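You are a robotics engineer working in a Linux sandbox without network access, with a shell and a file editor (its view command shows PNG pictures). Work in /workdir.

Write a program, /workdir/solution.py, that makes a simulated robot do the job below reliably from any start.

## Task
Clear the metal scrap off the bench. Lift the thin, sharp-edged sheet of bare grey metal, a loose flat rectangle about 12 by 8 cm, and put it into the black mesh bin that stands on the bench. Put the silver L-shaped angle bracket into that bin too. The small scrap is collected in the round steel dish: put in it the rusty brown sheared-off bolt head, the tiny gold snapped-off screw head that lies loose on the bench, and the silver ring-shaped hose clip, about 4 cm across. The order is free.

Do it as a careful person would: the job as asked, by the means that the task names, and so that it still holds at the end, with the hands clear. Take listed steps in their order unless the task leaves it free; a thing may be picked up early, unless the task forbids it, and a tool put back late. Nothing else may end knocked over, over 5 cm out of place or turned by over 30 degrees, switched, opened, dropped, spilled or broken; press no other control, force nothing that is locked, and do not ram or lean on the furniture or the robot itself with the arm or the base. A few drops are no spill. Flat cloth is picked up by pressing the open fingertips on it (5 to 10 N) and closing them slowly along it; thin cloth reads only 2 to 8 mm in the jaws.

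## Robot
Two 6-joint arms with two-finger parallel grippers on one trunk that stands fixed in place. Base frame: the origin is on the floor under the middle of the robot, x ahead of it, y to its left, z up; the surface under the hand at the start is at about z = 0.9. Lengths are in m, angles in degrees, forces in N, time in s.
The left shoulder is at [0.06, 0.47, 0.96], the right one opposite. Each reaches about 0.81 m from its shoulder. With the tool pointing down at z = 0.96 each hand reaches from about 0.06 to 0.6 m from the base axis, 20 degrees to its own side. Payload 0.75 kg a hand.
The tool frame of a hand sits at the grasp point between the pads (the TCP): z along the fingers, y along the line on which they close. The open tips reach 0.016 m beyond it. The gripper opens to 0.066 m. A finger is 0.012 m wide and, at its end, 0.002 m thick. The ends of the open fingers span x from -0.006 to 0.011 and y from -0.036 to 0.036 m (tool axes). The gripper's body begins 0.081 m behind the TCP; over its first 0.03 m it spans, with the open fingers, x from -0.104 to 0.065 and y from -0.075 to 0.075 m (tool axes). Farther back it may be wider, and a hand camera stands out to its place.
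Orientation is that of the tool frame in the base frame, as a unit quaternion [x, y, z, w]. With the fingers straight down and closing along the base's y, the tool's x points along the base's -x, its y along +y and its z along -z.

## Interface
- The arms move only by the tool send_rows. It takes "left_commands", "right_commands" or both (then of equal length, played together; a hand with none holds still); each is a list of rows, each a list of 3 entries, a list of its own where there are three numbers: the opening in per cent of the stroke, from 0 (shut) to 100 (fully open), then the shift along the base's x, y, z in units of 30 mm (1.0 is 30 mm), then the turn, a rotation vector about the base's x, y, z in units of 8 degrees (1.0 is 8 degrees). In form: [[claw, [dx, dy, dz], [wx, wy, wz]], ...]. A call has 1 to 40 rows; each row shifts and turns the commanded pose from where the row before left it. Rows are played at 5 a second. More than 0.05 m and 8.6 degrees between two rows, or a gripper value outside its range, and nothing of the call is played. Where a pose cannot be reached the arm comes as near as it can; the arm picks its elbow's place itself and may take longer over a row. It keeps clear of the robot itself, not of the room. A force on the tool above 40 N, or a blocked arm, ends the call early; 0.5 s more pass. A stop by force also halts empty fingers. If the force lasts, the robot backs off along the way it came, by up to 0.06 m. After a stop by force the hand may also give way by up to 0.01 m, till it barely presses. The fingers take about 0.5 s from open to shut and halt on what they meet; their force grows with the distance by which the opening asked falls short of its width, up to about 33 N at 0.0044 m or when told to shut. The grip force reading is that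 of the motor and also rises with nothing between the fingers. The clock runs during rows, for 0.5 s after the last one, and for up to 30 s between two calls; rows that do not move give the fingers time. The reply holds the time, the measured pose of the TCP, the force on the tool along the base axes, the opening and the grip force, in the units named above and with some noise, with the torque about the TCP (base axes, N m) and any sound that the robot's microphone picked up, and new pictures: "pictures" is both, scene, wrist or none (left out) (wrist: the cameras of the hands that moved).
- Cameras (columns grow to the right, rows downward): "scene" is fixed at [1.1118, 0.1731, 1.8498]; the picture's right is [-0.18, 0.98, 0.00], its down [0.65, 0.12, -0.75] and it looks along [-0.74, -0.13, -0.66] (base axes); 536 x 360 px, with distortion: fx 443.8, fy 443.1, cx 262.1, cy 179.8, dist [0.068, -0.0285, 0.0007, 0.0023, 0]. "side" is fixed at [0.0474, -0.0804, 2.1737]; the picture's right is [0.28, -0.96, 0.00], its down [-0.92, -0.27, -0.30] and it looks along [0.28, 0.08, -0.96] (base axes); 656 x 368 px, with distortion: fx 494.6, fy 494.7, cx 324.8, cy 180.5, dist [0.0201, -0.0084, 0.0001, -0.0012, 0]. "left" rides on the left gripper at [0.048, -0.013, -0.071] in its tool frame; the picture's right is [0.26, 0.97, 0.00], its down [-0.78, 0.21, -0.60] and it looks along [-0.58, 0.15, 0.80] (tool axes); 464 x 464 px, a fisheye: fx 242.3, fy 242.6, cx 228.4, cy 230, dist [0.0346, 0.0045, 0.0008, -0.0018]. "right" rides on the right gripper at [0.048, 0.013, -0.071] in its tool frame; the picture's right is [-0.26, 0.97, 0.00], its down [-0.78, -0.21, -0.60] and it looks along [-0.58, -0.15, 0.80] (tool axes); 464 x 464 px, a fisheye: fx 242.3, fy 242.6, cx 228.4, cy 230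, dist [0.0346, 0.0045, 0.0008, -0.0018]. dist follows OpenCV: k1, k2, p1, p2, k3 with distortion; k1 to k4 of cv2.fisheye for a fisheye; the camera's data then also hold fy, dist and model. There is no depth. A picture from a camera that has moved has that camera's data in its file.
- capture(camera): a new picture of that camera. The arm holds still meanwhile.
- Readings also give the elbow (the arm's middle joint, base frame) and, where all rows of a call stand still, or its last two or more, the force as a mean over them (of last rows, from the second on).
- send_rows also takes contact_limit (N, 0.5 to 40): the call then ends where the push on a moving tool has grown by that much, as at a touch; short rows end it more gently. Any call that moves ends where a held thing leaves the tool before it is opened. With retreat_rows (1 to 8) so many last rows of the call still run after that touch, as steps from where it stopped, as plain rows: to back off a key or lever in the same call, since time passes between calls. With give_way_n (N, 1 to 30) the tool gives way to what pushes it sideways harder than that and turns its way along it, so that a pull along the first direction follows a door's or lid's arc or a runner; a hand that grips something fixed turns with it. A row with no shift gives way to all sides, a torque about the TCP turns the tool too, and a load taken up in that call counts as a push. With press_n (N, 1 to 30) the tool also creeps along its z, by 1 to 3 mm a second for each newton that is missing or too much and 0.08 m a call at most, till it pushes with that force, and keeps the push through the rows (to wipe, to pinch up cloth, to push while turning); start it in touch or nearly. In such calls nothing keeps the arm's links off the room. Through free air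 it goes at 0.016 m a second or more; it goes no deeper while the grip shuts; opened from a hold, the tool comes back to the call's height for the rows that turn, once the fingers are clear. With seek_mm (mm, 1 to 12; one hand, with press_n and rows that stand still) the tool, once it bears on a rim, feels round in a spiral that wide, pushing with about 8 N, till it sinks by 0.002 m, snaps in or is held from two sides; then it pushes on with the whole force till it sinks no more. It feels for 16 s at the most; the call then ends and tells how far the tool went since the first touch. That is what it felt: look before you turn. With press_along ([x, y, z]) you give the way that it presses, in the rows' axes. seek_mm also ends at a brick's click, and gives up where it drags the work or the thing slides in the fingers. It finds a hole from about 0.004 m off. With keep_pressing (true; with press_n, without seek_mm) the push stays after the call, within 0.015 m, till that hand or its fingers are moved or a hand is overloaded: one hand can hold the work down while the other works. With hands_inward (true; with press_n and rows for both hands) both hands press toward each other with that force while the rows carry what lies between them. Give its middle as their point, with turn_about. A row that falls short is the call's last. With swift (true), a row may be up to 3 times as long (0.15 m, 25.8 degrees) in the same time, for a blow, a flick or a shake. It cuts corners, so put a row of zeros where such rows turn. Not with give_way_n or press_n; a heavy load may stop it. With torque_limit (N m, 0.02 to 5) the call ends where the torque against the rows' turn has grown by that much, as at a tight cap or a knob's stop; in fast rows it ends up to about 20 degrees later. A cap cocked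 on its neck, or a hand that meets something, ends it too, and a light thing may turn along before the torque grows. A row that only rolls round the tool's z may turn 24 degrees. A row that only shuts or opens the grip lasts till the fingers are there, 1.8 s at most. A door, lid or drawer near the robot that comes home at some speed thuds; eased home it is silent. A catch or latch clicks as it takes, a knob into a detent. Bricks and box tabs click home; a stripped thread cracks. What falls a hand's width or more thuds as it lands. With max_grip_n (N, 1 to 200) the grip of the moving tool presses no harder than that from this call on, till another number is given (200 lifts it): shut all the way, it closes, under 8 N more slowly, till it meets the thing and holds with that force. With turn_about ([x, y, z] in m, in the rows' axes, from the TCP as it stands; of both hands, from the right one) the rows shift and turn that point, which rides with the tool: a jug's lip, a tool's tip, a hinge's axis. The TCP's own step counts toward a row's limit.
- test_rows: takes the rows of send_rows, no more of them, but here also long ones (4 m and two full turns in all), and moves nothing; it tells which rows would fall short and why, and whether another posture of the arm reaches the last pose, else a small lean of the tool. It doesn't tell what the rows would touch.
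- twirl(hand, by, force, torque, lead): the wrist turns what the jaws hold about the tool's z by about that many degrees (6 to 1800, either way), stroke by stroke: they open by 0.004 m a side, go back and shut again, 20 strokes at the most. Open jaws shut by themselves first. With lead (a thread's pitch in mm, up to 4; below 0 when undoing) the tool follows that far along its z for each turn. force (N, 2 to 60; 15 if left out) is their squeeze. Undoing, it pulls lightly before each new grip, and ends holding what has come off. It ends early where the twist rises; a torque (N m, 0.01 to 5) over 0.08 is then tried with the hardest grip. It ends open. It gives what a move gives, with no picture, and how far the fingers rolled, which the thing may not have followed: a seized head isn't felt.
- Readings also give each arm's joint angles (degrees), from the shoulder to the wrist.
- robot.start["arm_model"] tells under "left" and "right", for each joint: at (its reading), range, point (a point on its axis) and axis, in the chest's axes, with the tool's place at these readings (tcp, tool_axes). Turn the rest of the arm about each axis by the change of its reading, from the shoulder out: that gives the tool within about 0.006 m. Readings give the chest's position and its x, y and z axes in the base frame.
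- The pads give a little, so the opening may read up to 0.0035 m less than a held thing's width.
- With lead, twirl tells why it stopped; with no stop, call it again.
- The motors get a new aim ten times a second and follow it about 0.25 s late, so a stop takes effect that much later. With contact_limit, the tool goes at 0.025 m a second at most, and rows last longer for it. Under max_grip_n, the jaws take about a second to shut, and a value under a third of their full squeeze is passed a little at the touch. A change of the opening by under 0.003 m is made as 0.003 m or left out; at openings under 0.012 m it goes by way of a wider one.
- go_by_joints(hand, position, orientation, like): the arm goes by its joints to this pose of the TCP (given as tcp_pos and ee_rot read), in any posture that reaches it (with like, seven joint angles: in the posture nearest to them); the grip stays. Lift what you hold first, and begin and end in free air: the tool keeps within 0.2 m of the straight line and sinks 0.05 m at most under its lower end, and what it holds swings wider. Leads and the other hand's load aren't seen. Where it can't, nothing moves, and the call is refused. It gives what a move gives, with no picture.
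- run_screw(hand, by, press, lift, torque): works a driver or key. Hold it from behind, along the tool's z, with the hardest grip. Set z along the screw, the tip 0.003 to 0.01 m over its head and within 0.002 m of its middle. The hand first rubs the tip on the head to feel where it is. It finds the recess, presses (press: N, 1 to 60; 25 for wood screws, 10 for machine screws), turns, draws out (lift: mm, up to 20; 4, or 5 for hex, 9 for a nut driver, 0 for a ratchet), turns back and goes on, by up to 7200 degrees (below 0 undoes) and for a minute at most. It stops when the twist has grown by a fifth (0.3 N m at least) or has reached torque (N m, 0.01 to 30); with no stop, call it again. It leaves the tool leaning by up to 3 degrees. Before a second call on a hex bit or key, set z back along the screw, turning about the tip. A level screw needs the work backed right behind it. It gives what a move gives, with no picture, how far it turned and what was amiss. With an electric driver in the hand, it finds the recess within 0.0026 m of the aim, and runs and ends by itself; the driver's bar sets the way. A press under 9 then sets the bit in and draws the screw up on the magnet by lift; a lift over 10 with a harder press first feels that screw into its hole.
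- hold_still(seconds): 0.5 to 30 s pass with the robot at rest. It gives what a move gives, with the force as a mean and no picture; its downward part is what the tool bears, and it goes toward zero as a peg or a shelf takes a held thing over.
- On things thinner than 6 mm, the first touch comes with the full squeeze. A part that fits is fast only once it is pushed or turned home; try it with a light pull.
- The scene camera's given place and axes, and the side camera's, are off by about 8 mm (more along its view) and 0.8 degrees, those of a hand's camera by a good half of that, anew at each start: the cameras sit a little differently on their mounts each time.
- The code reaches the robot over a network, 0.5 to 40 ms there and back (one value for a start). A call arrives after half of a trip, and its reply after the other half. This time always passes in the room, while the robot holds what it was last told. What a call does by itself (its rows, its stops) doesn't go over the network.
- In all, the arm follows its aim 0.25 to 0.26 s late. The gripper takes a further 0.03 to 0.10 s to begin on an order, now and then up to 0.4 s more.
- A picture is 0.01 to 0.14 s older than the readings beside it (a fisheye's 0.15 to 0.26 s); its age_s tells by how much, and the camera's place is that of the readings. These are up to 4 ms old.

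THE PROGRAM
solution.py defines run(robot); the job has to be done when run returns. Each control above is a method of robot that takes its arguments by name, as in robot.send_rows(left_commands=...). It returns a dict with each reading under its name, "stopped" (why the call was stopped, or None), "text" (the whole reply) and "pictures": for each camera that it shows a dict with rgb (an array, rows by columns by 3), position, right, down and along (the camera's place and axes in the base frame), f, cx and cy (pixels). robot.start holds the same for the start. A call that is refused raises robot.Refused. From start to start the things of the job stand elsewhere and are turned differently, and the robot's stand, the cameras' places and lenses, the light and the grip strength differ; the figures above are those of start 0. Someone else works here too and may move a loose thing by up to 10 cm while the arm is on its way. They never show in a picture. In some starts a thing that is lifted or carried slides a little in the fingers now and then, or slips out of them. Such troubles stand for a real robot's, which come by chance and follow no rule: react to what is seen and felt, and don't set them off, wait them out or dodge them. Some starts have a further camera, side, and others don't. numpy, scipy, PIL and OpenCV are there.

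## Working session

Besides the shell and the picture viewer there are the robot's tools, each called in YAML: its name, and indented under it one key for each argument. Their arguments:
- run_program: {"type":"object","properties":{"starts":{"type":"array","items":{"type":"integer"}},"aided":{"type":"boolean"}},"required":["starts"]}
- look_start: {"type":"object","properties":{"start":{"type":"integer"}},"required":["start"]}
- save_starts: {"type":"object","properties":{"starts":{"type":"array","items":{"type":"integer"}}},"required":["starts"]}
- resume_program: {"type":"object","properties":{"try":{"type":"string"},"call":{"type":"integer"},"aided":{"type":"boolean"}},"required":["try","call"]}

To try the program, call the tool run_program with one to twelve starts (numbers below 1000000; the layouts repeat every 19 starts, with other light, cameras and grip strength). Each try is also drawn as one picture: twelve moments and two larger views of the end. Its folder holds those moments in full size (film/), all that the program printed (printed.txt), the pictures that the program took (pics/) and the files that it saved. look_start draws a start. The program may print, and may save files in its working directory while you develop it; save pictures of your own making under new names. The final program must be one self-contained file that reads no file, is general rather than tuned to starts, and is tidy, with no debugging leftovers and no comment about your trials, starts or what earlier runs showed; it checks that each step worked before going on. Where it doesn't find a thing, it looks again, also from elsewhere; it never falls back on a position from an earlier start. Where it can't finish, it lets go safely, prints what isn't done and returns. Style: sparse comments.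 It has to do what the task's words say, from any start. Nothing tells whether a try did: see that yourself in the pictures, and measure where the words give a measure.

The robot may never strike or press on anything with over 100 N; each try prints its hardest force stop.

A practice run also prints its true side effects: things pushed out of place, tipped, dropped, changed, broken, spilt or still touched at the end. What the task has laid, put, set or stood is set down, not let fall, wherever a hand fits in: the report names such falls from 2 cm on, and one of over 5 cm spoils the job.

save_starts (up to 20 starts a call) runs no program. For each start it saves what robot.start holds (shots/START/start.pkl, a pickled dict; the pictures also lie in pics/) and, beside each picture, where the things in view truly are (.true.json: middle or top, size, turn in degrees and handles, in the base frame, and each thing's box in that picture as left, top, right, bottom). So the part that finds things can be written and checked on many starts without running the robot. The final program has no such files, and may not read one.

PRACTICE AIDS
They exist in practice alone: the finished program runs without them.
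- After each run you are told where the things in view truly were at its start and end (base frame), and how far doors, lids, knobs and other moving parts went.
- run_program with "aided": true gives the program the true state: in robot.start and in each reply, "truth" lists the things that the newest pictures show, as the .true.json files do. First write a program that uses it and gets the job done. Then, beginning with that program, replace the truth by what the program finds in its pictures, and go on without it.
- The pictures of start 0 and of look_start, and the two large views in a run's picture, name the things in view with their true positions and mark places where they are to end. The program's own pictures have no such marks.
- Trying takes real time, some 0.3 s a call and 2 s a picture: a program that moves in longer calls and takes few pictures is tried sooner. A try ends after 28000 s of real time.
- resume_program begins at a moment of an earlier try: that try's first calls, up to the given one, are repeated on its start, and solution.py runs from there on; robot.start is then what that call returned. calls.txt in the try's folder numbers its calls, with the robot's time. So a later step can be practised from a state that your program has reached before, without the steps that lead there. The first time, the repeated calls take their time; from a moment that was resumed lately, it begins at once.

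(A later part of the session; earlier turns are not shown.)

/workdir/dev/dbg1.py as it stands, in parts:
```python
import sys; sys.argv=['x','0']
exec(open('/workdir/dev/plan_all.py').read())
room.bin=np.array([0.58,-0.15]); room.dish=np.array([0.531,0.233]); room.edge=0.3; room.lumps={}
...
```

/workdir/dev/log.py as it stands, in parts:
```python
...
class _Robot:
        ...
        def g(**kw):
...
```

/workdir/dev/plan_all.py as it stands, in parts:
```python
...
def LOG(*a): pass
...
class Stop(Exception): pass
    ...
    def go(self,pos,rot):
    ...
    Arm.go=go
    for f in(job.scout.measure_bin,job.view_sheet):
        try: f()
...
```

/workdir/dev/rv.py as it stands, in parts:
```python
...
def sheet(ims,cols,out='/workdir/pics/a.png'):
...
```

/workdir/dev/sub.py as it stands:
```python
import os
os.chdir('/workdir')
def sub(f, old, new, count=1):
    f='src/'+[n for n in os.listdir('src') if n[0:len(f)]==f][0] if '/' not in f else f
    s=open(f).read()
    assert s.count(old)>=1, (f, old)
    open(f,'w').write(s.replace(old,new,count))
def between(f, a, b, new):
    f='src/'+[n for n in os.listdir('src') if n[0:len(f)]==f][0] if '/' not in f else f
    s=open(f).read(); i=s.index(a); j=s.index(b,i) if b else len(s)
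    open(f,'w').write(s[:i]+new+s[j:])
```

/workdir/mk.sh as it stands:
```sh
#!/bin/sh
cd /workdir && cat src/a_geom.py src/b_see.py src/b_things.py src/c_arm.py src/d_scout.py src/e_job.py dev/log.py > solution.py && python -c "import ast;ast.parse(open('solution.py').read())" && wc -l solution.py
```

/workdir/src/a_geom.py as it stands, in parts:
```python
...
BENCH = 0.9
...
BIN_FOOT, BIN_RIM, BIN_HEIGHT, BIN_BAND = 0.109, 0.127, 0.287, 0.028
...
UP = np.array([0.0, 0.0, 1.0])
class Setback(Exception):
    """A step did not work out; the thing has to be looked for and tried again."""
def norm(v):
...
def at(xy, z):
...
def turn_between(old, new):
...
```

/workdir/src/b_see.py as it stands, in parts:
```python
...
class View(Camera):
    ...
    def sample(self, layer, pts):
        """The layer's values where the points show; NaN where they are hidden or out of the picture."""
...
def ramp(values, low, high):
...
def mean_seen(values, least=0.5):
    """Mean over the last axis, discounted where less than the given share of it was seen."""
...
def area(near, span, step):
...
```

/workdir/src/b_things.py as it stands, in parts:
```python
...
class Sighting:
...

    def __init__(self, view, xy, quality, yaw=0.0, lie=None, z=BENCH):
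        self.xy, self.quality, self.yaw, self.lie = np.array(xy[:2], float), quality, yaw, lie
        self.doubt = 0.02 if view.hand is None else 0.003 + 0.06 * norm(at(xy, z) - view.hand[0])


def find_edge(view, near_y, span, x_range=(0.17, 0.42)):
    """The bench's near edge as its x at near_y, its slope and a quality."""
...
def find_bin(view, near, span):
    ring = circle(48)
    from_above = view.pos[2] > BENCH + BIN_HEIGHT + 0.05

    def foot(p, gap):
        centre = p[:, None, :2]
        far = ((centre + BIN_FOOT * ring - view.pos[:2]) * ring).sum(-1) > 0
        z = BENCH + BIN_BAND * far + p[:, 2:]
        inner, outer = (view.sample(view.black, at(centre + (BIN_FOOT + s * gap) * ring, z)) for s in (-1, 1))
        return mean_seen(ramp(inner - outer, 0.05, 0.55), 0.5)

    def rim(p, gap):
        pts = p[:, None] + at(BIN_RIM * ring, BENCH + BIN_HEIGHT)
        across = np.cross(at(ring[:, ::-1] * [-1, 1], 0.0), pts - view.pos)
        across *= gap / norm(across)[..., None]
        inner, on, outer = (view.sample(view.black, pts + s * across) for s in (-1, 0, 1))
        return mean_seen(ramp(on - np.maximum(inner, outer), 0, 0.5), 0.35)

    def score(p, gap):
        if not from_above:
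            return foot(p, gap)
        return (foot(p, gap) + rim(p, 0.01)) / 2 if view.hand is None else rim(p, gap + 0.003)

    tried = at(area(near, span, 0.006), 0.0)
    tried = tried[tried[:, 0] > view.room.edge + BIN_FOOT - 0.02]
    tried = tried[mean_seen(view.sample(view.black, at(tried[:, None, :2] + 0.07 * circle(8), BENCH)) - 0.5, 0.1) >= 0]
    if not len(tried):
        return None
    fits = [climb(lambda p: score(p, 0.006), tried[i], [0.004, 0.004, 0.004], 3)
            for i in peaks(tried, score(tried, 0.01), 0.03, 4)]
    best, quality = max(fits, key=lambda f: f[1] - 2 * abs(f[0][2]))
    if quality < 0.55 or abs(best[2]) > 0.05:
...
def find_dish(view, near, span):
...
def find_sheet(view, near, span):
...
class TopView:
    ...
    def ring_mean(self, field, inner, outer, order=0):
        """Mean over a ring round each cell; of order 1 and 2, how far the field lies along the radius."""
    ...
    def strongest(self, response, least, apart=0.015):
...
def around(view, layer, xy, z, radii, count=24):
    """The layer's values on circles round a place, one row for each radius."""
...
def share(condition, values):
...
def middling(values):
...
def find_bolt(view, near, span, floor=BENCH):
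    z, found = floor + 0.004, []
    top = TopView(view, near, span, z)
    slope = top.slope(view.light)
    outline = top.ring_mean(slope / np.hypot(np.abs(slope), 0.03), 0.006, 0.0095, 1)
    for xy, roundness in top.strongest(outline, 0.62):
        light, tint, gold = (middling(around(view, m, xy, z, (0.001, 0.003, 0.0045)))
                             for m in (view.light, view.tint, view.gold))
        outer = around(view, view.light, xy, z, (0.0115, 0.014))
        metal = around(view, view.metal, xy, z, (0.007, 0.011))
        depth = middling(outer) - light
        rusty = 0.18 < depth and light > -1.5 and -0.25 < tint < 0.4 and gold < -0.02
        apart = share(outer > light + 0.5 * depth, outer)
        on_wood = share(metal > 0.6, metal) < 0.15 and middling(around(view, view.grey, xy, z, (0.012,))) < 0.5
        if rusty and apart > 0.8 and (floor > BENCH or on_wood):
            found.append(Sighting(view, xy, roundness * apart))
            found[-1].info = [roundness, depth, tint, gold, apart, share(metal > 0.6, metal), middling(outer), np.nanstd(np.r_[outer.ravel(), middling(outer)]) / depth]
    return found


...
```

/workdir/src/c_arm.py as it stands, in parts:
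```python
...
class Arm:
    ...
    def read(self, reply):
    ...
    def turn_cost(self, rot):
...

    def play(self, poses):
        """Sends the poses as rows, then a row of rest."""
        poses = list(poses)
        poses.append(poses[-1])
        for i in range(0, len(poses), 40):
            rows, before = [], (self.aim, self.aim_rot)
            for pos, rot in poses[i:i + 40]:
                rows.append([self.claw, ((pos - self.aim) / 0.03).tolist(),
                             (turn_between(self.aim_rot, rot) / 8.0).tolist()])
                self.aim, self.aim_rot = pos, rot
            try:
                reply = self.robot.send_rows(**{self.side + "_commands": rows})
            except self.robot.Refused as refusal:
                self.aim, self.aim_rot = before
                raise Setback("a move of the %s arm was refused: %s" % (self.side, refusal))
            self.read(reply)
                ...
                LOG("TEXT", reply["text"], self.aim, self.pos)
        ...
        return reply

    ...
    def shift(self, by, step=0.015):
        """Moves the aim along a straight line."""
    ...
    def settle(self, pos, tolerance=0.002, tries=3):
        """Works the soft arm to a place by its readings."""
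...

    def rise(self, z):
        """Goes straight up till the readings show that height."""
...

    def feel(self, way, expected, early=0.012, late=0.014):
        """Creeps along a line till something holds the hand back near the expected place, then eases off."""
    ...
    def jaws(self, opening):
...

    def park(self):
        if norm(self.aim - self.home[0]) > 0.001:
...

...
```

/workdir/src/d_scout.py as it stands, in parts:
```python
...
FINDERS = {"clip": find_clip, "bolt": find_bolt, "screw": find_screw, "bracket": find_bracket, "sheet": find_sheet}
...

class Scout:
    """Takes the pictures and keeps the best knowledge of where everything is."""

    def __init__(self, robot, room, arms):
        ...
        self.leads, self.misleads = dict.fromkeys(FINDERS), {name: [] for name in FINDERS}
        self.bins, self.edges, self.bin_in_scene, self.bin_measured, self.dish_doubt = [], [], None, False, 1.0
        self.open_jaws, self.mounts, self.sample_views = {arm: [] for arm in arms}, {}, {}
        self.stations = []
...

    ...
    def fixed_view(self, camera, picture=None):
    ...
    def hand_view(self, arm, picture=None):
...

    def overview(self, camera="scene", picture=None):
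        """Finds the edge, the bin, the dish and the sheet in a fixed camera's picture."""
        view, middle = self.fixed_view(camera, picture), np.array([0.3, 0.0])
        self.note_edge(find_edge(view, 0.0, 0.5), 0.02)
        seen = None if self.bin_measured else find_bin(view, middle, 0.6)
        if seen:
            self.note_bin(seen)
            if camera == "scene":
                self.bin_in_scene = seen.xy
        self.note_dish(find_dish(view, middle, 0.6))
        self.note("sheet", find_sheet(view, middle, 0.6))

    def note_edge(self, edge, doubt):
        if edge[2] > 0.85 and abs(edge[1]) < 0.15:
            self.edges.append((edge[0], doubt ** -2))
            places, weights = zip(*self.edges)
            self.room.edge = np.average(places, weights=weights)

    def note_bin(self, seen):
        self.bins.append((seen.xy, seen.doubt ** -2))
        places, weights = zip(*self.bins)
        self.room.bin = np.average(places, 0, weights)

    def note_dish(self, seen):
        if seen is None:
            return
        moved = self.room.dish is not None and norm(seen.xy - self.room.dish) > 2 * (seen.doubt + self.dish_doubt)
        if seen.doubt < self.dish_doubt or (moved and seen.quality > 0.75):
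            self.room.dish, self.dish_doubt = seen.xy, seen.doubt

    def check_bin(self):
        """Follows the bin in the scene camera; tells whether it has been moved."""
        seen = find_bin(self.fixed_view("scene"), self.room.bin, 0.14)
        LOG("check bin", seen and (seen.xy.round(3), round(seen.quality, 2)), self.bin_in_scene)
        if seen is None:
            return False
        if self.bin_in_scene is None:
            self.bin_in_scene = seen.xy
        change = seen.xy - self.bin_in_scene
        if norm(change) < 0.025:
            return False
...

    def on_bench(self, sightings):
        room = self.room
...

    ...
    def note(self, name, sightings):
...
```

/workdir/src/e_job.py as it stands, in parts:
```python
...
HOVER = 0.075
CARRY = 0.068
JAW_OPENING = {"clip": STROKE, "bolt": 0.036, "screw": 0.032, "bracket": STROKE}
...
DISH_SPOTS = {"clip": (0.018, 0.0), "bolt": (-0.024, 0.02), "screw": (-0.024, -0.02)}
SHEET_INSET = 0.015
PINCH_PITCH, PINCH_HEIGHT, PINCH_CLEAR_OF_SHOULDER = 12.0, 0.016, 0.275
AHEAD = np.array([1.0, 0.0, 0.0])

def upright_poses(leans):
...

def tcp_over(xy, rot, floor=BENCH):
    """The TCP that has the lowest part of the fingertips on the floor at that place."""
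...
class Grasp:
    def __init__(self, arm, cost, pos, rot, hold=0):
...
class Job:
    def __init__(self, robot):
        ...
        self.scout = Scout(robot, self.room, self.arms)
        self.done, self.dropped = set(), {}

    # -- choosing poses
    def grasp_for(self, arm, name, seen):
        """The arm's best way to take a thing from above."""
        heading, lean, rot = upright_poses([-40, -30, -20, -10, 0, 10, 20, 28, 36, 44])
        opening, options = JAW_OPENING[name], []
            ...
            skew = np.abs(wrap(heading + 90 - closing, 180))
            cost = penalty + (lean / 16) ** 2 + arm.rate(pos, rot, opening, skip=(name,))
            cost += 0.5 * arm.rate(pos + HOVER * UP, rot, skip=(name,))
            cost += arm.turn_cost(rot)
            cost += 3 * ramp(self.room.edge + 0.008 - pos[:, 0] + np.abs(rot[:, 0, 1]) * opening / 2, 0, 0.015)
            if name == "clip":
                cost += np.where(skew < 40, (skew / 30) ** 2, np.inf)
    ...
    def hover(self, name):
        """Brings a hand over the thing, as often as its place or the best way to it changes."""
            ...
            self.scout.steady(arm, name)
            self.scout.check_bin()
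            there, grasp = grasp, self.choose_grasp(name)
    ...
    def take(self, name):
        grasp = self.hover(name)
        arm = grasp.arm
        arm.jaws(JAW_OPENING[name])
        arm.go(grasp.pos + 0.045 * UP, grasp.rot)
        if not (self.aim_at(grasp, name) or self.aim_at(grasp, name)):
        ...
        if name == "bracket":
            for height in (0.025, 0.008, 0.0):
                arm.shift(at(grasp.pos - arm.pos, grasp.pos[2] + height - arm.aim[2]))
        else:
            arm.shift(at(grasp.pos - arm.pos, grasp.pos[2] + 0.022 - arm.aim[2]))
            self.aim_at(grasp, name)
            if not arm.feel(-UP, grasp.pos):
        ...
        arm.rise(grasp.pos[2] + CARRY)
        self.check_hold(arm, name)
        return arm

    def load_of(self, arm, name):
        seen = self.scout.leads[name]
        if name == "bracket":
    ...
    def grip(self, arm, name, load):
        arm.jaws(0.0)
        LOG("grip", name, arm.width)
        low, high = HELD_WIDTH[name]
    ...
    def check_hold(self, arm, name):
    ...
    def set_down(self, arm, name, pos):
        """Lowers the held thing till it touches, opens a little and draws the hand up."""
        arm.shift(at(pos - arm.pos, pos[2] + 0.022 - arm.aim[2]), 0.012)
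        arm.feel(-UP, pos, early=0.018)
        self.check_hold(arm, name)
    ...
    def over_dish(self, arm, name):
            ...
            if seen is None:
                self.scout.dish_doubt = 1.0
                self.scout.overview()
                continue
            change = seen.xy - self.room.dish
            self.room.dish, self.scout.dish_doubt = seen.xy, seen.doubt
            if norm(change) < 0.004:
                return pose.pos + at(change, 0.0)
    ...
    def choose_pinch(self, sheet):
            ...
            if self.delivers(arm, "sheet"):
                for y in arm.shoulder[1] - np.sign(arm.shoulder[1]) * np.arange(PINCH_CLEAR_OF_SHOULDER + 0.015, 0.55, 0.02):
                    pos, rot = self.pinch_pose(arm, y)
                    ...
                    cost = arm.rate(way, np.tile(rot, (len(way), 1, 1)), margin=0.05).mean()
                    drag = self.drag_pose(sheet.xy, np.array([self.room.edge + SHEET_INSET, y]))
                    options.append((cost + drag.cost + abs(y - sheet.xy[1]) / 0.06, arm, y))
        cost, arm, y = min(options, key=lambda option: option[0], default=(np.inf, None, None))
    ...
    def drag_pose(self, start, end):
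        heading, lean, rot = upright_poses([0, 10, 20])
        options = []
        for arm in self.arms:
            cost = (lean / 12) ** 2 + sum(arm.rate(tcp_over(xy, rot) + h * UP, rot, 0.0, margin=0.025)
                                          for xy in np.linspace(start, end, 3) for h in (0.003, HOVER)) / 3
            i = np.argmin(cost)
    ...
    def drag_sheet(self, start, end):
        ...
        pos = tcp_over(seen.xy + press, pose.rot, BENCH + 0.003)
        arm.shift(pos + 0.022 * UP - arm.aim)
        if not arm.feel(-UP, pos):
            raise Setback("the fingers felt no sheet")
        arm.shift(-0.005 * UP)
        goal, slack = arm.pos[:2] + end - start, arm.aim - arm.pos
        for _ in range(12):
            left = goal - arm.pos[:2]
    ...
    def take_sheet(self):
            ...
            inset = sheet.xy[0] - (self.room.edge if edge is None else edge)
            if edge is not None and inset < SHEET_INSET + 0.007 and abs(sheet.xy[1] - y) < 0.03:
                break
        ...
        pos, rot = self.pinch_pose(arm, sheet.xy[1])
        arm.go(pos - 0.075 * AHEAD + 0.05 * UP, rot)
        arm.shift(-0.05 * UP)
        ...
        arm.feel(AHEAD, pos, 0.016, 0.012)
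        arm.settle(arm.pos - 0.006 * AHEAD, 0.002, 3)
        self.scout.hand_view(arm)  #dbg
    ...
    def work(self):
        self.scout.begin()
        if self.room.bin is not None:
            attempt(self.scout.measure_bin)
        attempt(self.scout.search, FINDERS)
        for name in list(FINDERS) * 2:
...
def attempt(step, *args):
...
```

View /workdir/pics/a.png

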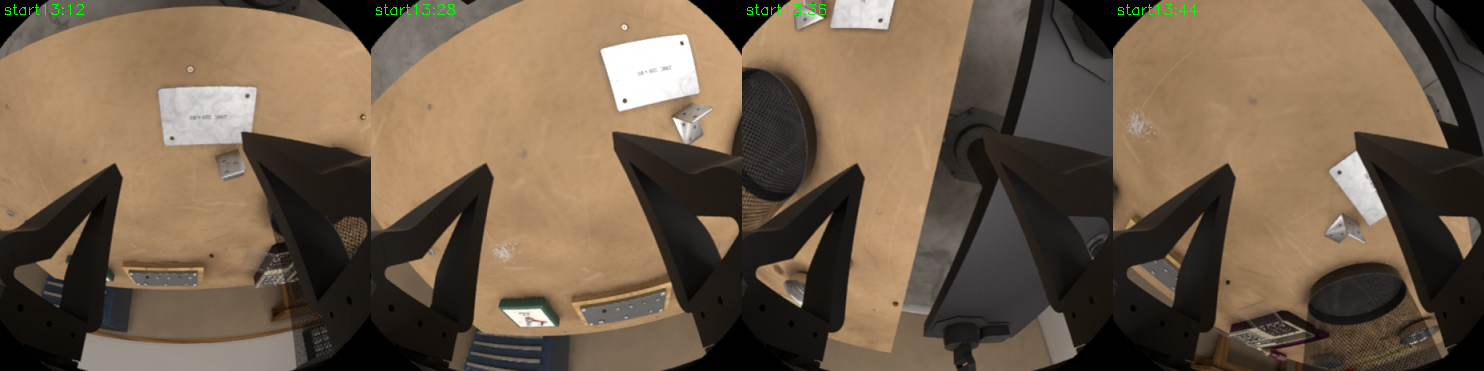

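```bash
cd /workdir && python - <<'EOF'
import sys; sys.path.insert(0,'/workdir/dev')
from sub import *
# bolt in the dish
sub('b_t','''    slope = top.slope(view.light)
    outline = top.ring_mean(slope / np.hypot(np.abs(slope), 0.03), 0.006, 0.0095, 1)
    for xy, roundness in top.strongest(outline, 0.62):
        light, tint, gold = (middling(around(view, m, xy, z, (0.001, 0.003, 0.0045)))
                             for m in (view.light, view.tint, view.gold))
        outer = around(view, view.light, xy, z, (0.0115, 0.014))
        metal = around(view, view.metal, xy, z, (0.007, 0.011))
        depth = middling(outer) - light
        rusty = 0.18 < depth and light > -1.5 and -0.25 < tint < 0.4 and gold < -0.02
        apart = share(outer > light + 0.5 * depth, outer)
''','''    contrast = view.light if floor == BENCH else view.tint
    slope = top.slope(contrast)
    outline = top.ring_mean(slope / np.hypot(np.abs(slope), 0.03), 0.006, 0.0095, 1)
    for xy, roundness in top.strongest(outline, 0.62):
        inner, light, tint, gold = (middling(around(view, m, xy, z, (0.001, 0.003, 0.0045)))
                                    for m in (contrast, view.light, view.tint, view.gold))
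        outer = around(view, contrast, xy, z, (0.0115, 0.014))
        metal = around(view, view.metal, xy, z, (0.007, 0.011))
        depth = middling(outer) - inner
        rusty = 0.18 < depth and light > -1.5 and -0.25 < tint < 0.4 and gold < -0.02
        apart = share(outer > inner + 0.5 * depth, outer)
''')
# bin
sub('b_t','''    from_above = view.pos[2] > BENCH + BIN_HEIGHT + 0.05

''','''
''')
between('b_t','    def rim(p, gap):','    tried = at(area(near, span, 0.006)','''    def rim(p):
        pts = p[:, None] + at(BIN_RIM * ring, BENCH + BIN_HEIGHT)
        across = np.cross(at(ring[:, ::-1] * [-1, 1], 0.0), pts - view.pos)
        across *= 0.01 / norm(across)[..., None]
        inner, on, outer = (view.sample(view.black, pts + s * across) for s in (-1, 0, 1))
        return mean_seen(ramp(on - np.maximum(inner, outer), 0, 0.5), 0.35)

    def score(p, gap):
        return (foot(p, gap) + rim(p)) / 2 if view.hand is None else foot(p, gap)

''')
sub('b_t','''    def __init__(self, view, xy, quality, yaw=0.0, lie=None, z=BENCH):''','''    def __init__(self, view, xy, quality, yaw=0.0, lie=None):''')
sub('b_t','norm(at(xy, z) - view.hand[0])','norm(at(xy, BENCH) - view.hand[0])')
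sub('d','''        self.bins, self.edges, self.bin_in_scene, self.bin_measured, self.dish_doubt = [], [], None, False, 1.0
''','''        self.edges, self.dish_doubt = [], 1.0
        self.in_scene, self.scene_errors = {}, [(np.zeros(2), 0.016)]
''')
between('d','    def overview(','    def on_bench(','''    def overview(self, camera="scene", picture=None):
        """Finds the edge, the bin, the dish and the sheet in a fixed camera's picture."""
        view, middle = self.fixed_view(camera, picture), np.array([0.3, 0.0])
        self.note_edge(find_edge(view, 0.0, 0.5), 0.02)
        self.note_bin(find_bin(view, middle, 0.6), camera)
        self.note_dish(find_dish(view, middle, 0.6), camera)
        self.note("sheet", find_sheet(view, middle, 0.6))

    def note_edge(self, edge, doubt):
        if edge[2] > 0.85 and abs(edge[1]) < 0.15:
            self.edges.append((edge[0], doubt))
            self.room.edge = likeliest(self.edges)

    def place_bin(self, name, seen, camera):
        """The bin is followed in the scene camera, whose error is learnt from what other cameras show too."""
        if camera == "scene":
            self.in_scene[name] = seen.xy
        elif name in self.in_scene and norm(self.in_scene[name] - seen.xy) < 0.04:
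            self.scene_errors.append((self.in_scene[name] - seen.xy, seen.doubt))
        if "bin" in self.in_scene:
            self.room.bin = self.in_scene["bin"] - likeliest(self.scene_errors)

    def note_bin(self, seen, camera=None):
        if seen is not None:
            self.room.bin = seen.xy
            self.place_bin("bin", seen, camera)

    def note_dish(self, seen, camera=None):
        if seen is None:
            return
        self.place_bin("dish", seen, camera)
        moved = self.room.dish is not None and norm(seen.xy - self.room.dish) > 2 * (seen.doubt + self.dish_doubt)
        if seen.doubt < self.dish_doubt or (moved and seen.quality > 0.75):
            self.room.dish, self.dish_doubt = seen.xy, seen.doubt

    def bin_moved(self):
        seen = find_bin(self.fixed_view("scene"), self.room.bin, 0.14)
        LOG("check bin", seen and (seen.xy.round(3), round(seen.quality, 2)), self.in_scene, self.room.bin.round(3))
        if seen is None or norm(seen.xy - self.in_scene.get("bin", self.room.bin)) < 0.025:
            return False
        self.note_bin(seen, "scene")
        return True

    def surroundings(self, view):
        """Brings the edge, the bin and the dish up to date from a hand's picture."""
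        room, here = self.room, view.hand[0]
        if view.pos[0] > room.edge:
            reach = norm(here - [room.edge, here[1], BENCH])
            self.note_edge(find_edge(view, here[1], 0.12, (room.edge - 0.06, room.edge + 0.06)), 0.003 + 0.06 * reach)
        if room.bin is None:
            self.note_bin(find_bin(view, here, 0.35))
        self.note_dish(find_dish(view, *((here, 0.35) if room.dish is None else (room.dish, 0.13))))

''')
sub('d','''class Scout:''','''def likeliest(readings):
    values, doubts = zip(*readings)
    return np.average(values, 0, np.power(doubts, -2.0))


class Scout:''')
s=open('src/e_job.py').read()
s=s.replace('self.scout.check_bin()','self.scout.bin_moved()')
open('src/e_job.py','w').write(s)
sub('e','''        if self.room.bin is not None:
            attempt(self.scout.measure_bin)
''','')
sub('e','''            self.room.dish, self.scout.dish_doubt = seen.xy, seen.doubt
''','''            self.scout.dish_doubt = 1.0
            self.scout.note_dish(seen)
''')
sub('e','CARRY = 0.068','CARRY = 0.08')
sub('e','''def tcp_over(''','''def lean_cost(lean):
    """Leaning is awkward, most so where it brings the camera down to a grazing view."""
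    return (lean / np.where(lean > 0, 13, 20)) ** 2


def tcp_over(''')
sub('e','upright_poses([-40, -30, -20, -10, 0, 10, 20, 28, 36, 44])','upright_poses(LEANS)')
sub('e','AHEAD = np.array','LEANS = [0, -10, 10, -20, 20, -30, 28, -40]\nAHEAD = np.array')
sub('e','cost = penalty + (lean / 16) ** 2 + arm.rate','cost = penalty + lean_cost(lean) + arm.rate')
sub('e','''            cost += arm.turn_cost(rot)
''','''            cost += arm.turn_cost(rot)
            cost += sum(4 * (norm(turn_between(g.rot, rot)) < 35) + 1.5 for g in self.misses[name] if g.arm is arm)
''')
sub('e','''        self.done, self.dropped = set(), {}
''','''        self.done, self.dropped, self.misses = set(), {}, {name: [] for name in FINDERS}
''')
sub('e','''        grasp = self.hover(name)
        arm = grasp.arm
''','''        grasp = self.hover(name)
        arm = grasp.arm
        self.misses[name].append(grasp)
''')
sub('e','''        self.check_hold(arm, name)
        return arm

    def load_of''','''        self.check_hold(arm, name)
        self.misses[name].pop()
        return arm

    def load_of''')
sub('e','''            for height in (0.025, 0.008, 0.0):
                arm.shift(at(grasp.pos - arm.pos, grasp.pos[2] + height - arm.aim[2]))
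        else:
            arm.shift(at(grasp.pos - arm.pos, grasp.pos[2] + 0.022 - arm.aim[2]))
''','''            for height in (0.025, 0.008, 0.0, 0.0):
                arm.sink(grasp.pos + height * UP)
        else:
            arm.sink(grasp.pos + 0.022 * UP)
''')
sub('e','''        arm.shift(at(pos - arm.pos, pos[2] + 0.022 - arm.aim[2]), 0.012)
''','''        arm.sink(pos + 0.024 * UP)
''')
sub('e','''        arm.shift(pos + 0.022 * UP - arm.aim)
''','''        arm.sink(pos + 0.022 * UP)
''')
sub('c','''    def rise(self, z):''','''    def sink(self, pos):
        """Goes over a place by the readings, and down toward its height if it is above that."""
        self.shift(np.minimum(pos - self.pos, [np.inf, np.inf, 0.0]), 0.012)

    def rise(self, z):''')
sub('c','''    def play(self, poses):''','''    def play(self, poses, **options):''')
sub('c','''"_commands": rows})''','''"_commands": rows}, **options)''')
sub('c','''    def park(self):''','''    def shut(self):
        """Closes gently, so that a small thing isn't squeezed out, then holds with the whole force."""
        self.claw = 0.0
        self.play([(self.aim, self.aim_rot)] * 7, max_grip_n=10)
        LOG("gentle", self.width, self.force)
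        self.play([(self.aim, self.aim_rot)] * 2, max_grip_n=200)

    def park(self):''')
sub('e','''        arm.jaws(0.0)
        LOG("grip", name, arm.width)''','''        arm.shut()
        LOG("grip", name, arm.width, arm.force)''')
sub('e','''        heading, lean, rot = upright_poses([0, 10, 20])
        options = []
        for arm in self.arms:
            cost = (lean / 12) ** 2 + sum(''','''        heading, lean, rot = upright_poses(LEANS[:6])
        options = []
        for arm in self.arms:
            cost = 2 * lean_cost(lean) + sum(''')
sub('e','''                                          for xy in np.linspace(start, end, 3)''','''                                             for xy in np.linspace(start, end, 3)''')
sub('e','''        goal, slack = arm.pos[:2] + end - start, arm.aim - arm.pos
''','''        goal, slack = arm.pos[:2] + (end - start) * (1 + WRIST_GIVE / norm(end - start)), arm.aim - arm.pos
''')
sub('e','''SHEET_INSET = 0.015
PINCH_PITCH, PINCH_HEIGHT, PINCH_CLEAR_OF_SHOULDER = 12.0, 0.016, 0.275
''','''SHEET_INSET = 0.016
WRIST_GIVE = 0.005
PINCH_PITCH, PINCH_HEIGHT, PINCH_OPENING, PINCH_OFF_SHOULDER = 12.0, 0.016, 0.046, 0.29
''')
sub('e','np.arange(PINCH_CLEAR_OF_SHOULDER + 0.015, 0.55, 0.02)','np.arange(PINCH_OFF_SHOULDER, 0.55, 0.02)')
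sub('e','''                    drag = self.drag_pose(sheet.xy, np.array([self.room.edge + SHEET_INSET, y]))
                    options.append((cost + drag.cost + abs(y - sheet.xy[1]) / 0.06, arm, y))''',
'''                    stops = [sheet.xy, np.array([self.room.edge + 0.052, y]), np.array([self.room.edge + 0.028, y])]
                    cost += sum(self.drag_pose(a, b).cost for a, b in zip(stops, stops[1:])) / 2
                    options.append((cost + abs(y - sheet.xy[1]) / 0.06, arm, y))''')
sub('e','inset < SHEET_INSET + 0.007','inset < SHEET_INSET + 0.008')
between('e','        arm.go(pos - 0.075 * AHEAD + 0.05 * UP, rot)','        arm.settle(arm.pos - 0.006 * AHEAD','''        arm.go(pos - 0.07 * AHEAD + 0.05 * UP, rot)
        arm.jaws(PINCH_OPENING)
        arm.shift(-0.04 * UP)
        for lift in (0.0, 0.009, 0.018):
            arm.settle(pos - 0.055 * AHEAD + lift * UP, 0.003, 5)
            self.scout.hand_view(arm)  #dbg
            if arm.feel(AHEAD, pos + lift * UP, 0.016, 0.014):
                break
            arm.shift(-0.07 * AHEAD)
        else:
            raise Setback("the lower finger did not find the bench's edge")
''')
EOF
sed -i 's/for f in(job.scout.measure_bin,job.view_sheet)/for f in()/; s/out.append(f.{n} {g.arm.side\[0\]}{g.cost:.1f}/out.append(f'"'"'{n} {g.arm.side[0]}{g.cost:.1f}\/{lean(g.rot)*int(np.sign(-g.rot[2,0]))}/' dev/plan_all.py; python dev/plan_all.py 2>&1 | grep -v Warn; ./mk.sh
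```

```text
0 5.9 clip l1.5/0 bolt l0.3/0 screw l3.2/20 bracket r2.4/0 pinch r -0.18 z1.23 l60 7.0
1 5.2 clip l3.8/0 bolt l0.2/0 screw l0.3/0 bracket r7.9/-30 pinch r -0.18 z1.25 l60 6.9
2 3.3 clip l0.8/0 bolt l0.2/0 screw l3.4/-20 bracket r0.5/0 pinch r -0.18 z1.25 l60 4.4
3 6.0 clip l5.1/-10 bolt l0.0/0 screw l2.7/-20 bracket r0.8/0 RELAY pinch l -0.08 z1.23 l60 7.4
4 3.9 clip l0.9/0 bolt l0.9/10 screw l0.5/0 bracket r1.0/0 pinch r -0.18 z1.23 l60 5.0
5 3.3 clip l0.6/0 bolt l0.1/0 screw l1.9/10 bracket r1.6/0 pinch r -0.18 z1.23 l60 4.6
6 4.1 clip l3.4/-10 bolt l0.1/0 screw l2.1/10 bracket r2.0/-10 pinch r -0.18 z1.25 l60 5.5
7 5.3 clip l4.7/-20 bolt l0.1/0 screw l0.3/0 bracket r0.7/0 RELAY pinch l -0.08 z1.26 l70 6.4
8 4.9 clip l2.2/10 bolt l0.2/0 screw l6.0/-30 bracket r0.2/0 pinch r -0.18 z1.23 l60 6.5
9 5.0 clip l0.6/0 bolt l0.2/0 screw r2.3/-10 RELAY bracket r1.2/0 pinch r -0.18 z1.23 l60 6.4
10 5.4 clip l0.6/0 bolt l0.1/0 screw l7.7/-40 bracket r1.0/0 pinch l -0.08 z1.23 l60 6.6
11 5.9 clip l2.1/0 bolt l0.1/0 screw l0.1/0 bracket r1.1/0 RELAY pinch l -0.08 z1.23 l60 7.0
12 6.0 clip l5.5/20 bolt l0.3/0 screw l1.3/0 bracket r1.2/0 pinch r -0.18 z1.23 l60 7.7
13 4.4 clip l1.4/0 bolt l0.2/0 screw l11.9/-40 bracket r3.9/-20 pinch r -0.18 z1.25 l60 6.0
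14 4.2 clip l0.7/0 bolt l0.1/0 screw l3.9/-20 bracket r1.1/0 pinch r -0.18 z1.23 l60 5.8
15 5.6 clip l2.0/10 bolt l1.1/10 screw l2.8/10 bracket r0.0/0 pinch r -0.18 z1.23 l60 7.4
16 4.0 clip l3.6/20 bolt l0.1/0 screw l2.8/20 bracket r0.3/0 pinch r -0.18 z1.23 l60 5.5
17 2.4 clip l3.1/20 bolt l0.9/0 screw l5.7/-30 bracket r0.7/0 RELAY pinch l -0.08 z1.26 l70 3.5
18 5.3 clip l1.2/0 bolt l0.5/0 screw l2.1/10 bracket r1.0/0 RELAY pinch l -0.08 z1.25 l60 6.3
1603 solution.py
```

run_program:
  starts: [114,115,117,122,123,124,127,131]

```text
start 114: the program ran to its end; ended at 458 s after 353 calls; force stops 0; side effects: none; picture: runs/017_start114/film.png
truly, at the start (base frame, m): box cover plate middle [0.38, -0.42, 0.901], turned -90.0 degrees; waste paper basket middle [0.517, -0.136, 1.045], turned 179.0 degrees; angle bracket middle [0.465, -0.41, 0.925], turned -13.0 degrees; sheared bolt head middle [0.343, 0.09, 0.905], turned -147.0 degrees; steel parts dish middle [0.484, 0.115, 0.921], turned 11.0 degrees; snapped screw head middle [0.26, -0.064, 0.904], turned 51.0 degrees; hose clip middle [0.283, 0.036, 0.906], turned 137.0 degrees
truly, at the end (base frame, m): box cover plate middle [0.5, -0.107, 0.907], turned -57.0 degrees; waste paper basket middle [0.517, -0.136, 1.045], turned 179.0 degrees; angle bracket middle [0.475, -0.073, 0.929], turned -56.0 degrees; sheared bolt head middle [0.456, 0.128, 0.919], turned -142.0 degrees; steel parts dish middle [0.484, 0.113, 0.921], turned 13.0 degrees; snapped screw head middle [0.459, 0.085, 0.918], turned -166.0 degrees; hose clip middle [0.5, 0.116, 0.92], turned -133.0 degrees
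truly, parts that move: purple case lid turns from 0 (shut) to 191 (open) degrees: 190.6 at the start, 190.6 to 190.6 on the way, 190.6 at the end; clear bit cover turns from 0 (shut) to 200 (open) degrees: 200 at the start, 200 to 200 on the way, 200 at the end
Setback: the clip is no longer under the hand.
All the scrap is cleared.

start 115: the program ran to its end; ended at 420 s after 335 calls; force stops 0; side effects: none; picture: runs/017_start115/film.png
truly, at the start (base frame, m): box cover plate middle [0.38, -0.32, 0.901], turned -90.0 degrees; waste paper basket middle [0.553, -0.115, 1.045], turned 180.0 degrees; angle bracket middle [0.466, -0.317, 0.925], turned -75.0 degrees; sheared bolt head middle [0.296, 0.21, 0.905], turned 175.0 degrees; steel parts dish middle [0.458, 0.262, 0.921], turned -76.0 degrees; snapped screw head middle [0.317, 0.11, 0.904], turned 31.0 degrees; hose clip middle [0.27, 0.011, 0.906], turned 1.0 degrees
truly, at the end (base frame, m): box cover plate middle [0.563, -0.146, 0.905], turned 118.0 degrees; waste paper basket middle [0.553, -0.116, 1.045], turned 179.0 degrees; angle bracket middle [0.487, -0.086, 0.921], turned 114.0 degrees; sheared bolt head middle [0.432, 0.282, 0.919], turned 172.0 degrees; steel parts dish middle [0.457, 0.262, 0.921], turned -76.0 degrees; snapped screw head middle [0.433, 0.241, 0.918], turned 33.0 degrees; hose clip middle [0.478, 0.257, 0.92], turned 17.0 degrees
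truly, parts that move: clear bit cover turns from 0 (shut) to 200 (open) degrees: 200 at the start, 200 to 200 on the way, 200 at the end; purple case lid turns from 0 (shut) to 191 (open) degrees: 190.6 at the start, 190.6 to 190.6 on the way, 190.6 at the end; gauge spindle turns from 0 (shut) to 122 (open) degrees: 0 at the start, 0 to 0 on the way, 0 at the end; red peak hand turns from 0 (shut) to 124 (open) degrees: 0 at the start, 0 to 0 on the way, 0 at the end
Setback: the bracket is not where it was seen.
All the scrap is cleared.

start 117: the program ran to its end; ended at 555 s after 406 calls; force stops 0; side effects: none; picture: runs/017_start117/film.png
truly, at the start (base frame, m): box cover plate middle [0.38, -0.12, 0.901], turned -90.0 degrees; waste paper basket middle [0.508, 0.127, 1.045], turned -174.0 degrees; angle bracket middle [0.461, -0.289, 0.925], turned 157.0 degrees; sheared bolt head middle [0.363, 0.452, 0.905], turned -68.0 degrees; steel parts dish middle [0.502, 0.377, 0.921], turned -70.0 degrees; snapped screw head middle [0.29, 0.095, 0.904], turned -149.0 degrees; hose clip middle [0.272, 0.211, 0.906], turned -147.0 degrees; ten millimetre washer middle [0.57, -0.615, 0.901], turned -65.0 degrees; ten millimetre nut middle [0.6, -0.565, 0.904], turned -90.0 degrees
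truly, at the end (base frame, m): box cover plate middle [0.524, 0.152, 0.907], turned 61.0 degrees; waste paper basket middle [0.508, 0.128, 1.045], turned -174.0 degrees; angle bracket middle [0.469, 0.163, 0.929], turned 3.0 degrees; sheared bolt head middle [0.477, 0.399, 0.919], turned -87.0 degrees; steel parts dish middle [0.499, 0.377, 0.921], turned -72.0 degrees; hose clip middle [0.516, 0.384, 0.92], turned -107.0 degrees; ten millimetre washer middle [0.57, -0.615, 0.901], turned -65.0 degrees; ten millimetre nut middle [0.6, -0.565, 0.904], turned -90.0 degrees
truly, parts that move: clear bit cover turns from 0 (shut) to 200 (open) degrees: 200 at the start, 200 to 200 on the way, 200 at the end; purple case lid turns from 0 (shut) to 191 (open) degrees: 190.6 at the start, 190.6 to 190.6 on the way, 190.6 at the end; gauge spindle turns from 0 (shut) to 122 (open) degrees: 0 at the start, 0 to 0 on the way, 0 at the end; red peak hand turns from 0 (shut) to 124 (open) degrees: 0 at the start, 0 to 0 on the way, 0 at the end
Setback: the sheet is not where it was seen.
Setback: the sheet is not where it was seen.
All the scrap is cleared.

start 122: the program ran to its end; ended at 437 s after 344 calls; force stops 0; side effects: none; picture: runs/017_start122/film.png
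truly, at the start (base frame, m): box cover plate middle [0.38, -0.32, 0.901], turned -90.0 degrees; waste paper basket middle [0.521, -0.111, 1.045], turned -98.0 degrees; angle bracket middle [0.397, -0.435, 0.925], turned -80.0 degrees; sheared bolt head middle [0.326, 0.24, 0.905], turned -19.0 degrees; steel parts dish middle [0.451, 0.299, 0.921], turned -33.0 degrees; snapped screw head middle [0.323, -0.097, 0.904], turned 148.0 degrees; hose clip middle [0.296, -0.002, 0.906], turned -12.0 degrees
truly, at the end (base frame, m): box cover plate middle [0.508, -0.08, 0.905], turned -140.0 degrees; waste paper basket middle [0.521, -0.109, 1.045], turned -98.0 degrees; angle bracket middle [0.575, -0.132, 0.929], turned -12.0 degrees; sheared bolt head middle [0.426, 0.32, 0.919], turned -30.0 degrees; steel parts dish middle [0.451, 0.299, 0.921], turned -33.0 degrees; snapped screw head middle [0.426, 0.279, 0.918], turned -88.0 degrees; hose clip middle [0.473, 0.293, 0.92], turned 48.0 degrees
truly, parts that move: purple case lid turns from 0 (shut) to 191 (open) degrees: 190.6 at the start, 190.6 to 190.6 on the way, 190.6 at the end; gauge spindle turns from 0 (shut) to 122 (open) degrees: 0 at the start, 0 to 0 on the way, 0 at the end; red peak hand turns from 0 (shut) to 124 (open) degrees: 0 at the start, 0 to 0 on the way, 0 at the end; clear bit cover turns from 0 (shut) to 200 (open) degrees: 200 at the start, 200 to 200 on the way, 200 at the end
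Setback: the clip is no longer under the hand.
All the scrap is cleared.

start 123: the program ran to its end; ended at 651 s after 461 calls; force stops 0; side effects: none; picture: runs/017_start123/film.png
truly, at the start (base frame, m): box cover plate middle [0.38, -0.42, 0.901], turned -90.0 degrees; waste paper basket middle [0.532, -0.16, 1.045], turned 82.0 degrees; angle bracket middle [0.406, -0.555, 0.925], turned 7.0 degrees; sheared bolt head middle [0.289, 0.234, 0.905], turned 71.0 degrees; steel parts dish middle [0.475, 0.134, 0.921], turned 87.0 degrees; snapped screw head middle [0.29, -0.191, 0.904], turned -30.0 degrees; hose clip middle [0.342, 0.077, 0.906], turned 50.0 degrees
truly, at the end (base frame, m): box cover plate middle [0.52, -0.128, 0.905], turned -119.0 degrees; waste paper basket middle [0.533, -0.156, 1.045], turned 83.0 degrees; angle bracket middle [0.592, -0.161, 0.929], turned -65.0 degrees; sheared bolt head middle [0.45, 0.15, 0.919], turned 73.0 degrees; steel parts dish middle [0.475, 0.134, 0.921], turned 88.0 degrees; snapped screw head middle [0.447, 0.111, 0.918], turned -44.0 degrees; hose clip middle [0.501, 0.129, 0.92], turned 63.0 degrees
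truly, parts that move: purple case lid turns from 0 (shut) to 191 (open) degrees: 190.6 at the start, 190.6 to 190.6 on the way, 190.6 at the end; clear bit cover turns from 0 (shut) to 200 (open) degrees: 200 at the start, 200 to 200 on the way, 200 at the end
Setback: the left arm did not get there (stopped in row 3 (left hand): the held thing left the tool; the commanded pose is now the measured one).
Setback: the screw is not where it was seen.
All the scrap is cleared.

start 124: the program ran to its end; ended at 410 s after 323 calls; force stops 0; side effects: none; picture: runs/017_start124/film.png
truly, at the start (base frame, m): box cover plate middle [0.38, -0.12, 0.901], turned -90.0 degrees; waste paper basket middle [0.511, 0.094, 1.045], turned 93.0 degrees; angle bracket middle [0.496, -0.237, 0.925], turned -6.0 degrees; sheared bolt head middle [0.32, 0.368, 0.905], turned -12.0 degrees; steel parts dish middle [0.492, 0.338, 0.921], turned -163.0 degrees; snapped screw head middle [0.354, 0.178, 0.904], turned 77.0 degrees; hose clip middle [0.279, 0.28, 0.906], turned 117.0 degrees; ten millimetre washer middle [0.57, -0.615, 0.901], turned -65.0 degrees; ten millimetre nut middle [0.6, -0.565, 0.904], turned -90.0 degrees
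truly, at the end (base frame, m): box cover plate middle [0.485, 0.071, 0.905], turned -137.0 degrees; waste paper basket middle [0.51, 0.093, 1.045], turned 93.0 degrees; angle bracket middle [0.476, 0.154, 0.929], turned -147.0 degrees; sheared bolt head middle [0.464, 0.36, 0.919], turned -27.0 degrees; steel parts dish middle [0.49, 0.338, 0.921], turned -165.0 degrees; hose clip middle [0.51, 0.342, 0.92], turned 155.0 degrees; ten millimetre washer middle [0.57, -0.615, 0.901], turned -65.0 degrees; ten millimetre nut middle [0.6, -0.565, 0.904], turned -90.0 degrees
truly, parts that move: clear bit cover turns from 0 (shut) to 200 (open) degrees: 200 at the start, 200 to 200 on the way, 200 at the end; purple case lid turns from 0 (shut) to 191 (open) degrees: 190.6 at the start, 190.6 to 190.6 on the way, 190.6 at the end; gauge spindle turns from 0 (shut) to 122 (open) degrees: 0 at the start, 0 to 0 on the way, 0 at the end; red peak hand turns from 0 (shut) to 124 (open) degrees: 0 at the start, 0 to 0 on the way, 0 at the end
All the scrap is cleared.

start 127: the program ran to its end; ended at 614 s after 450 calls; force stops 0; side effects: none; picture: runs/017_start127/film.png
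truly, at the start (base frame, m): box cover plate middle [0.43, -0.37, 0.901], turned -90.0 degrees; waste paper basket middle [0.58, -0.15, 1.045], turned -90.0 degrees; angle bracket middle [0.509, -0.335, 0.925], turned 19.0 degrees; sheared bolt head middle [0.316, 0.213, 0.905], turned 163.0 degrees; steel parts dish middle [0.531, 0.233, 0.921], turned 26.0 degrees; snapped screw head middle [0.415, -0.118, 0.904], turned 166.0 degrees; hose clip middle [0.438, 0.09, 0.906], turned 171.0 degrees
truly, at the end (base frame, m): box cover plate middle [0.557, -0.145, 0.907], turned -84.0 degrees; waste paper basket middle [0.578, -0.15, 1.045], turned -90.0 degrees; angle bracket middle [0.532, -0.094, 0.929], turned -68.0 degrees; sheared bolt head middle [0.506, 0.25, 0.919], turned 163.0 degrees; steel parts dish middle [0.531, 0.233, 0.921], turned 27.0 degrees; snapped screw head middle [0.502, 0.211, 0.918], turned 34.0 degrees; hose clip middle [0.544, 0.233, 0.92], turned -143.0 degrees
truly, parts that move: purple case lid turns from 0 (shut) to 191 (open) degrees: 190.6 at the start, 190.6 to 190.6 on the way, 190.6 at the end; clear bit cover turns from 0 (shut) to 200 (open) degrees: 200 at the start, 200 to 200 on the way, 200 at the end
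Setback: the screw is not where it was seen.
Setback: the left arm did not get there (stopped in row 7 (left hand): the held thing left the tool; the commanded pose is now the measured one).
All the scrap is cleared.

start 131: the program ran to its end; ended at 1985 s after 1489 calls; force stops 0; side effects: none; picture: runs/017_start131/film.png
truly, at the start (base frame, m): box cover plate middle [0.43, -0.17, 0.901], turned -90.0 degrees; waste paper basket middle [0.566, 0.1, 1.045], turned 89.0 degrees; angle bracket middle [0.523, -0.325, 0.925], turned 54.0 degrees; sheared bolt head middle [0.511, 0.445, 0.905], turned 27.0 degrees; steel parts dish middle [0.541, 0.333, 0.921], turned 83.0 degrees; snapped screw head middle [0.375, 0.129, 0.904], turned 90.0 degrees; hose clip middle [0.337, 0.217, 0.906], turned 60.0 degrees
truly, at the end (base frame, m): box cover plate middle [0.338, -0.099, 0.901], turned -94.0 degrees; waste paper basket middle [0.566, 0.1, 1.045], turned 89.0 degrees; angle bracket middle [0.552, 0.103, 0.929], turned 102.0 degrees; sheared bolt head middle [0.511, 0.355, 0.919], turned 6.0 degrees; steel parts dish middle [0.539, 0.334, 0.921], turned 83.0 degrees; hose clip middle [0.55, 0.329, 0.92], turned -46.0 degrees
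truly, parts that move: clear bit cover turns from 0 (shut) to 200 (open) degrees: 200 at the start, 200 to 200 on the way, 200 at the end; purple case lid turns from 0 (shut) to 191 (open) degrees: 190.6 at the start, 190.6 to 190.6 on the way, 190.6 at the end; gauge spindle turns from 0 (shut) to 122 (open) degrees: 0 at the start, 0 to 0 on the way, 0 at the end; red peak hand turns from 0 (shut) to 124 (open) degrees: 0 at the start, 0 to 0 on the way, 0 at the end
Setback: the clip is no longer under the hand.
Setback: the screw is not where it was seen.
Setback: the screw is not where it was seen.
Setback: the screw is not where it was seen.
Setback: the screw is not where it was seen.
Setback: the lower finger did not find the bench's edge.
Setback: the jaws missed the sheet.
Setback: the lower finger did not find the bench's edge.
Setback: the lower finger did not find the bench's edge.
Setback: the screw or its container was not found.
Setback: the screw is not where it was seen.
Setback: the screw is not where it was seen.
Setback: the screw is not where it was seen.
Setback: the lower finger did not find the bench's edge.
Setback: the lower finger did not find the bench's edge.
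Setback: the lower finger did not find the bench's edge.
Setback: the lower finger did not find the bench's edge.
Not done: screw, sheet
```

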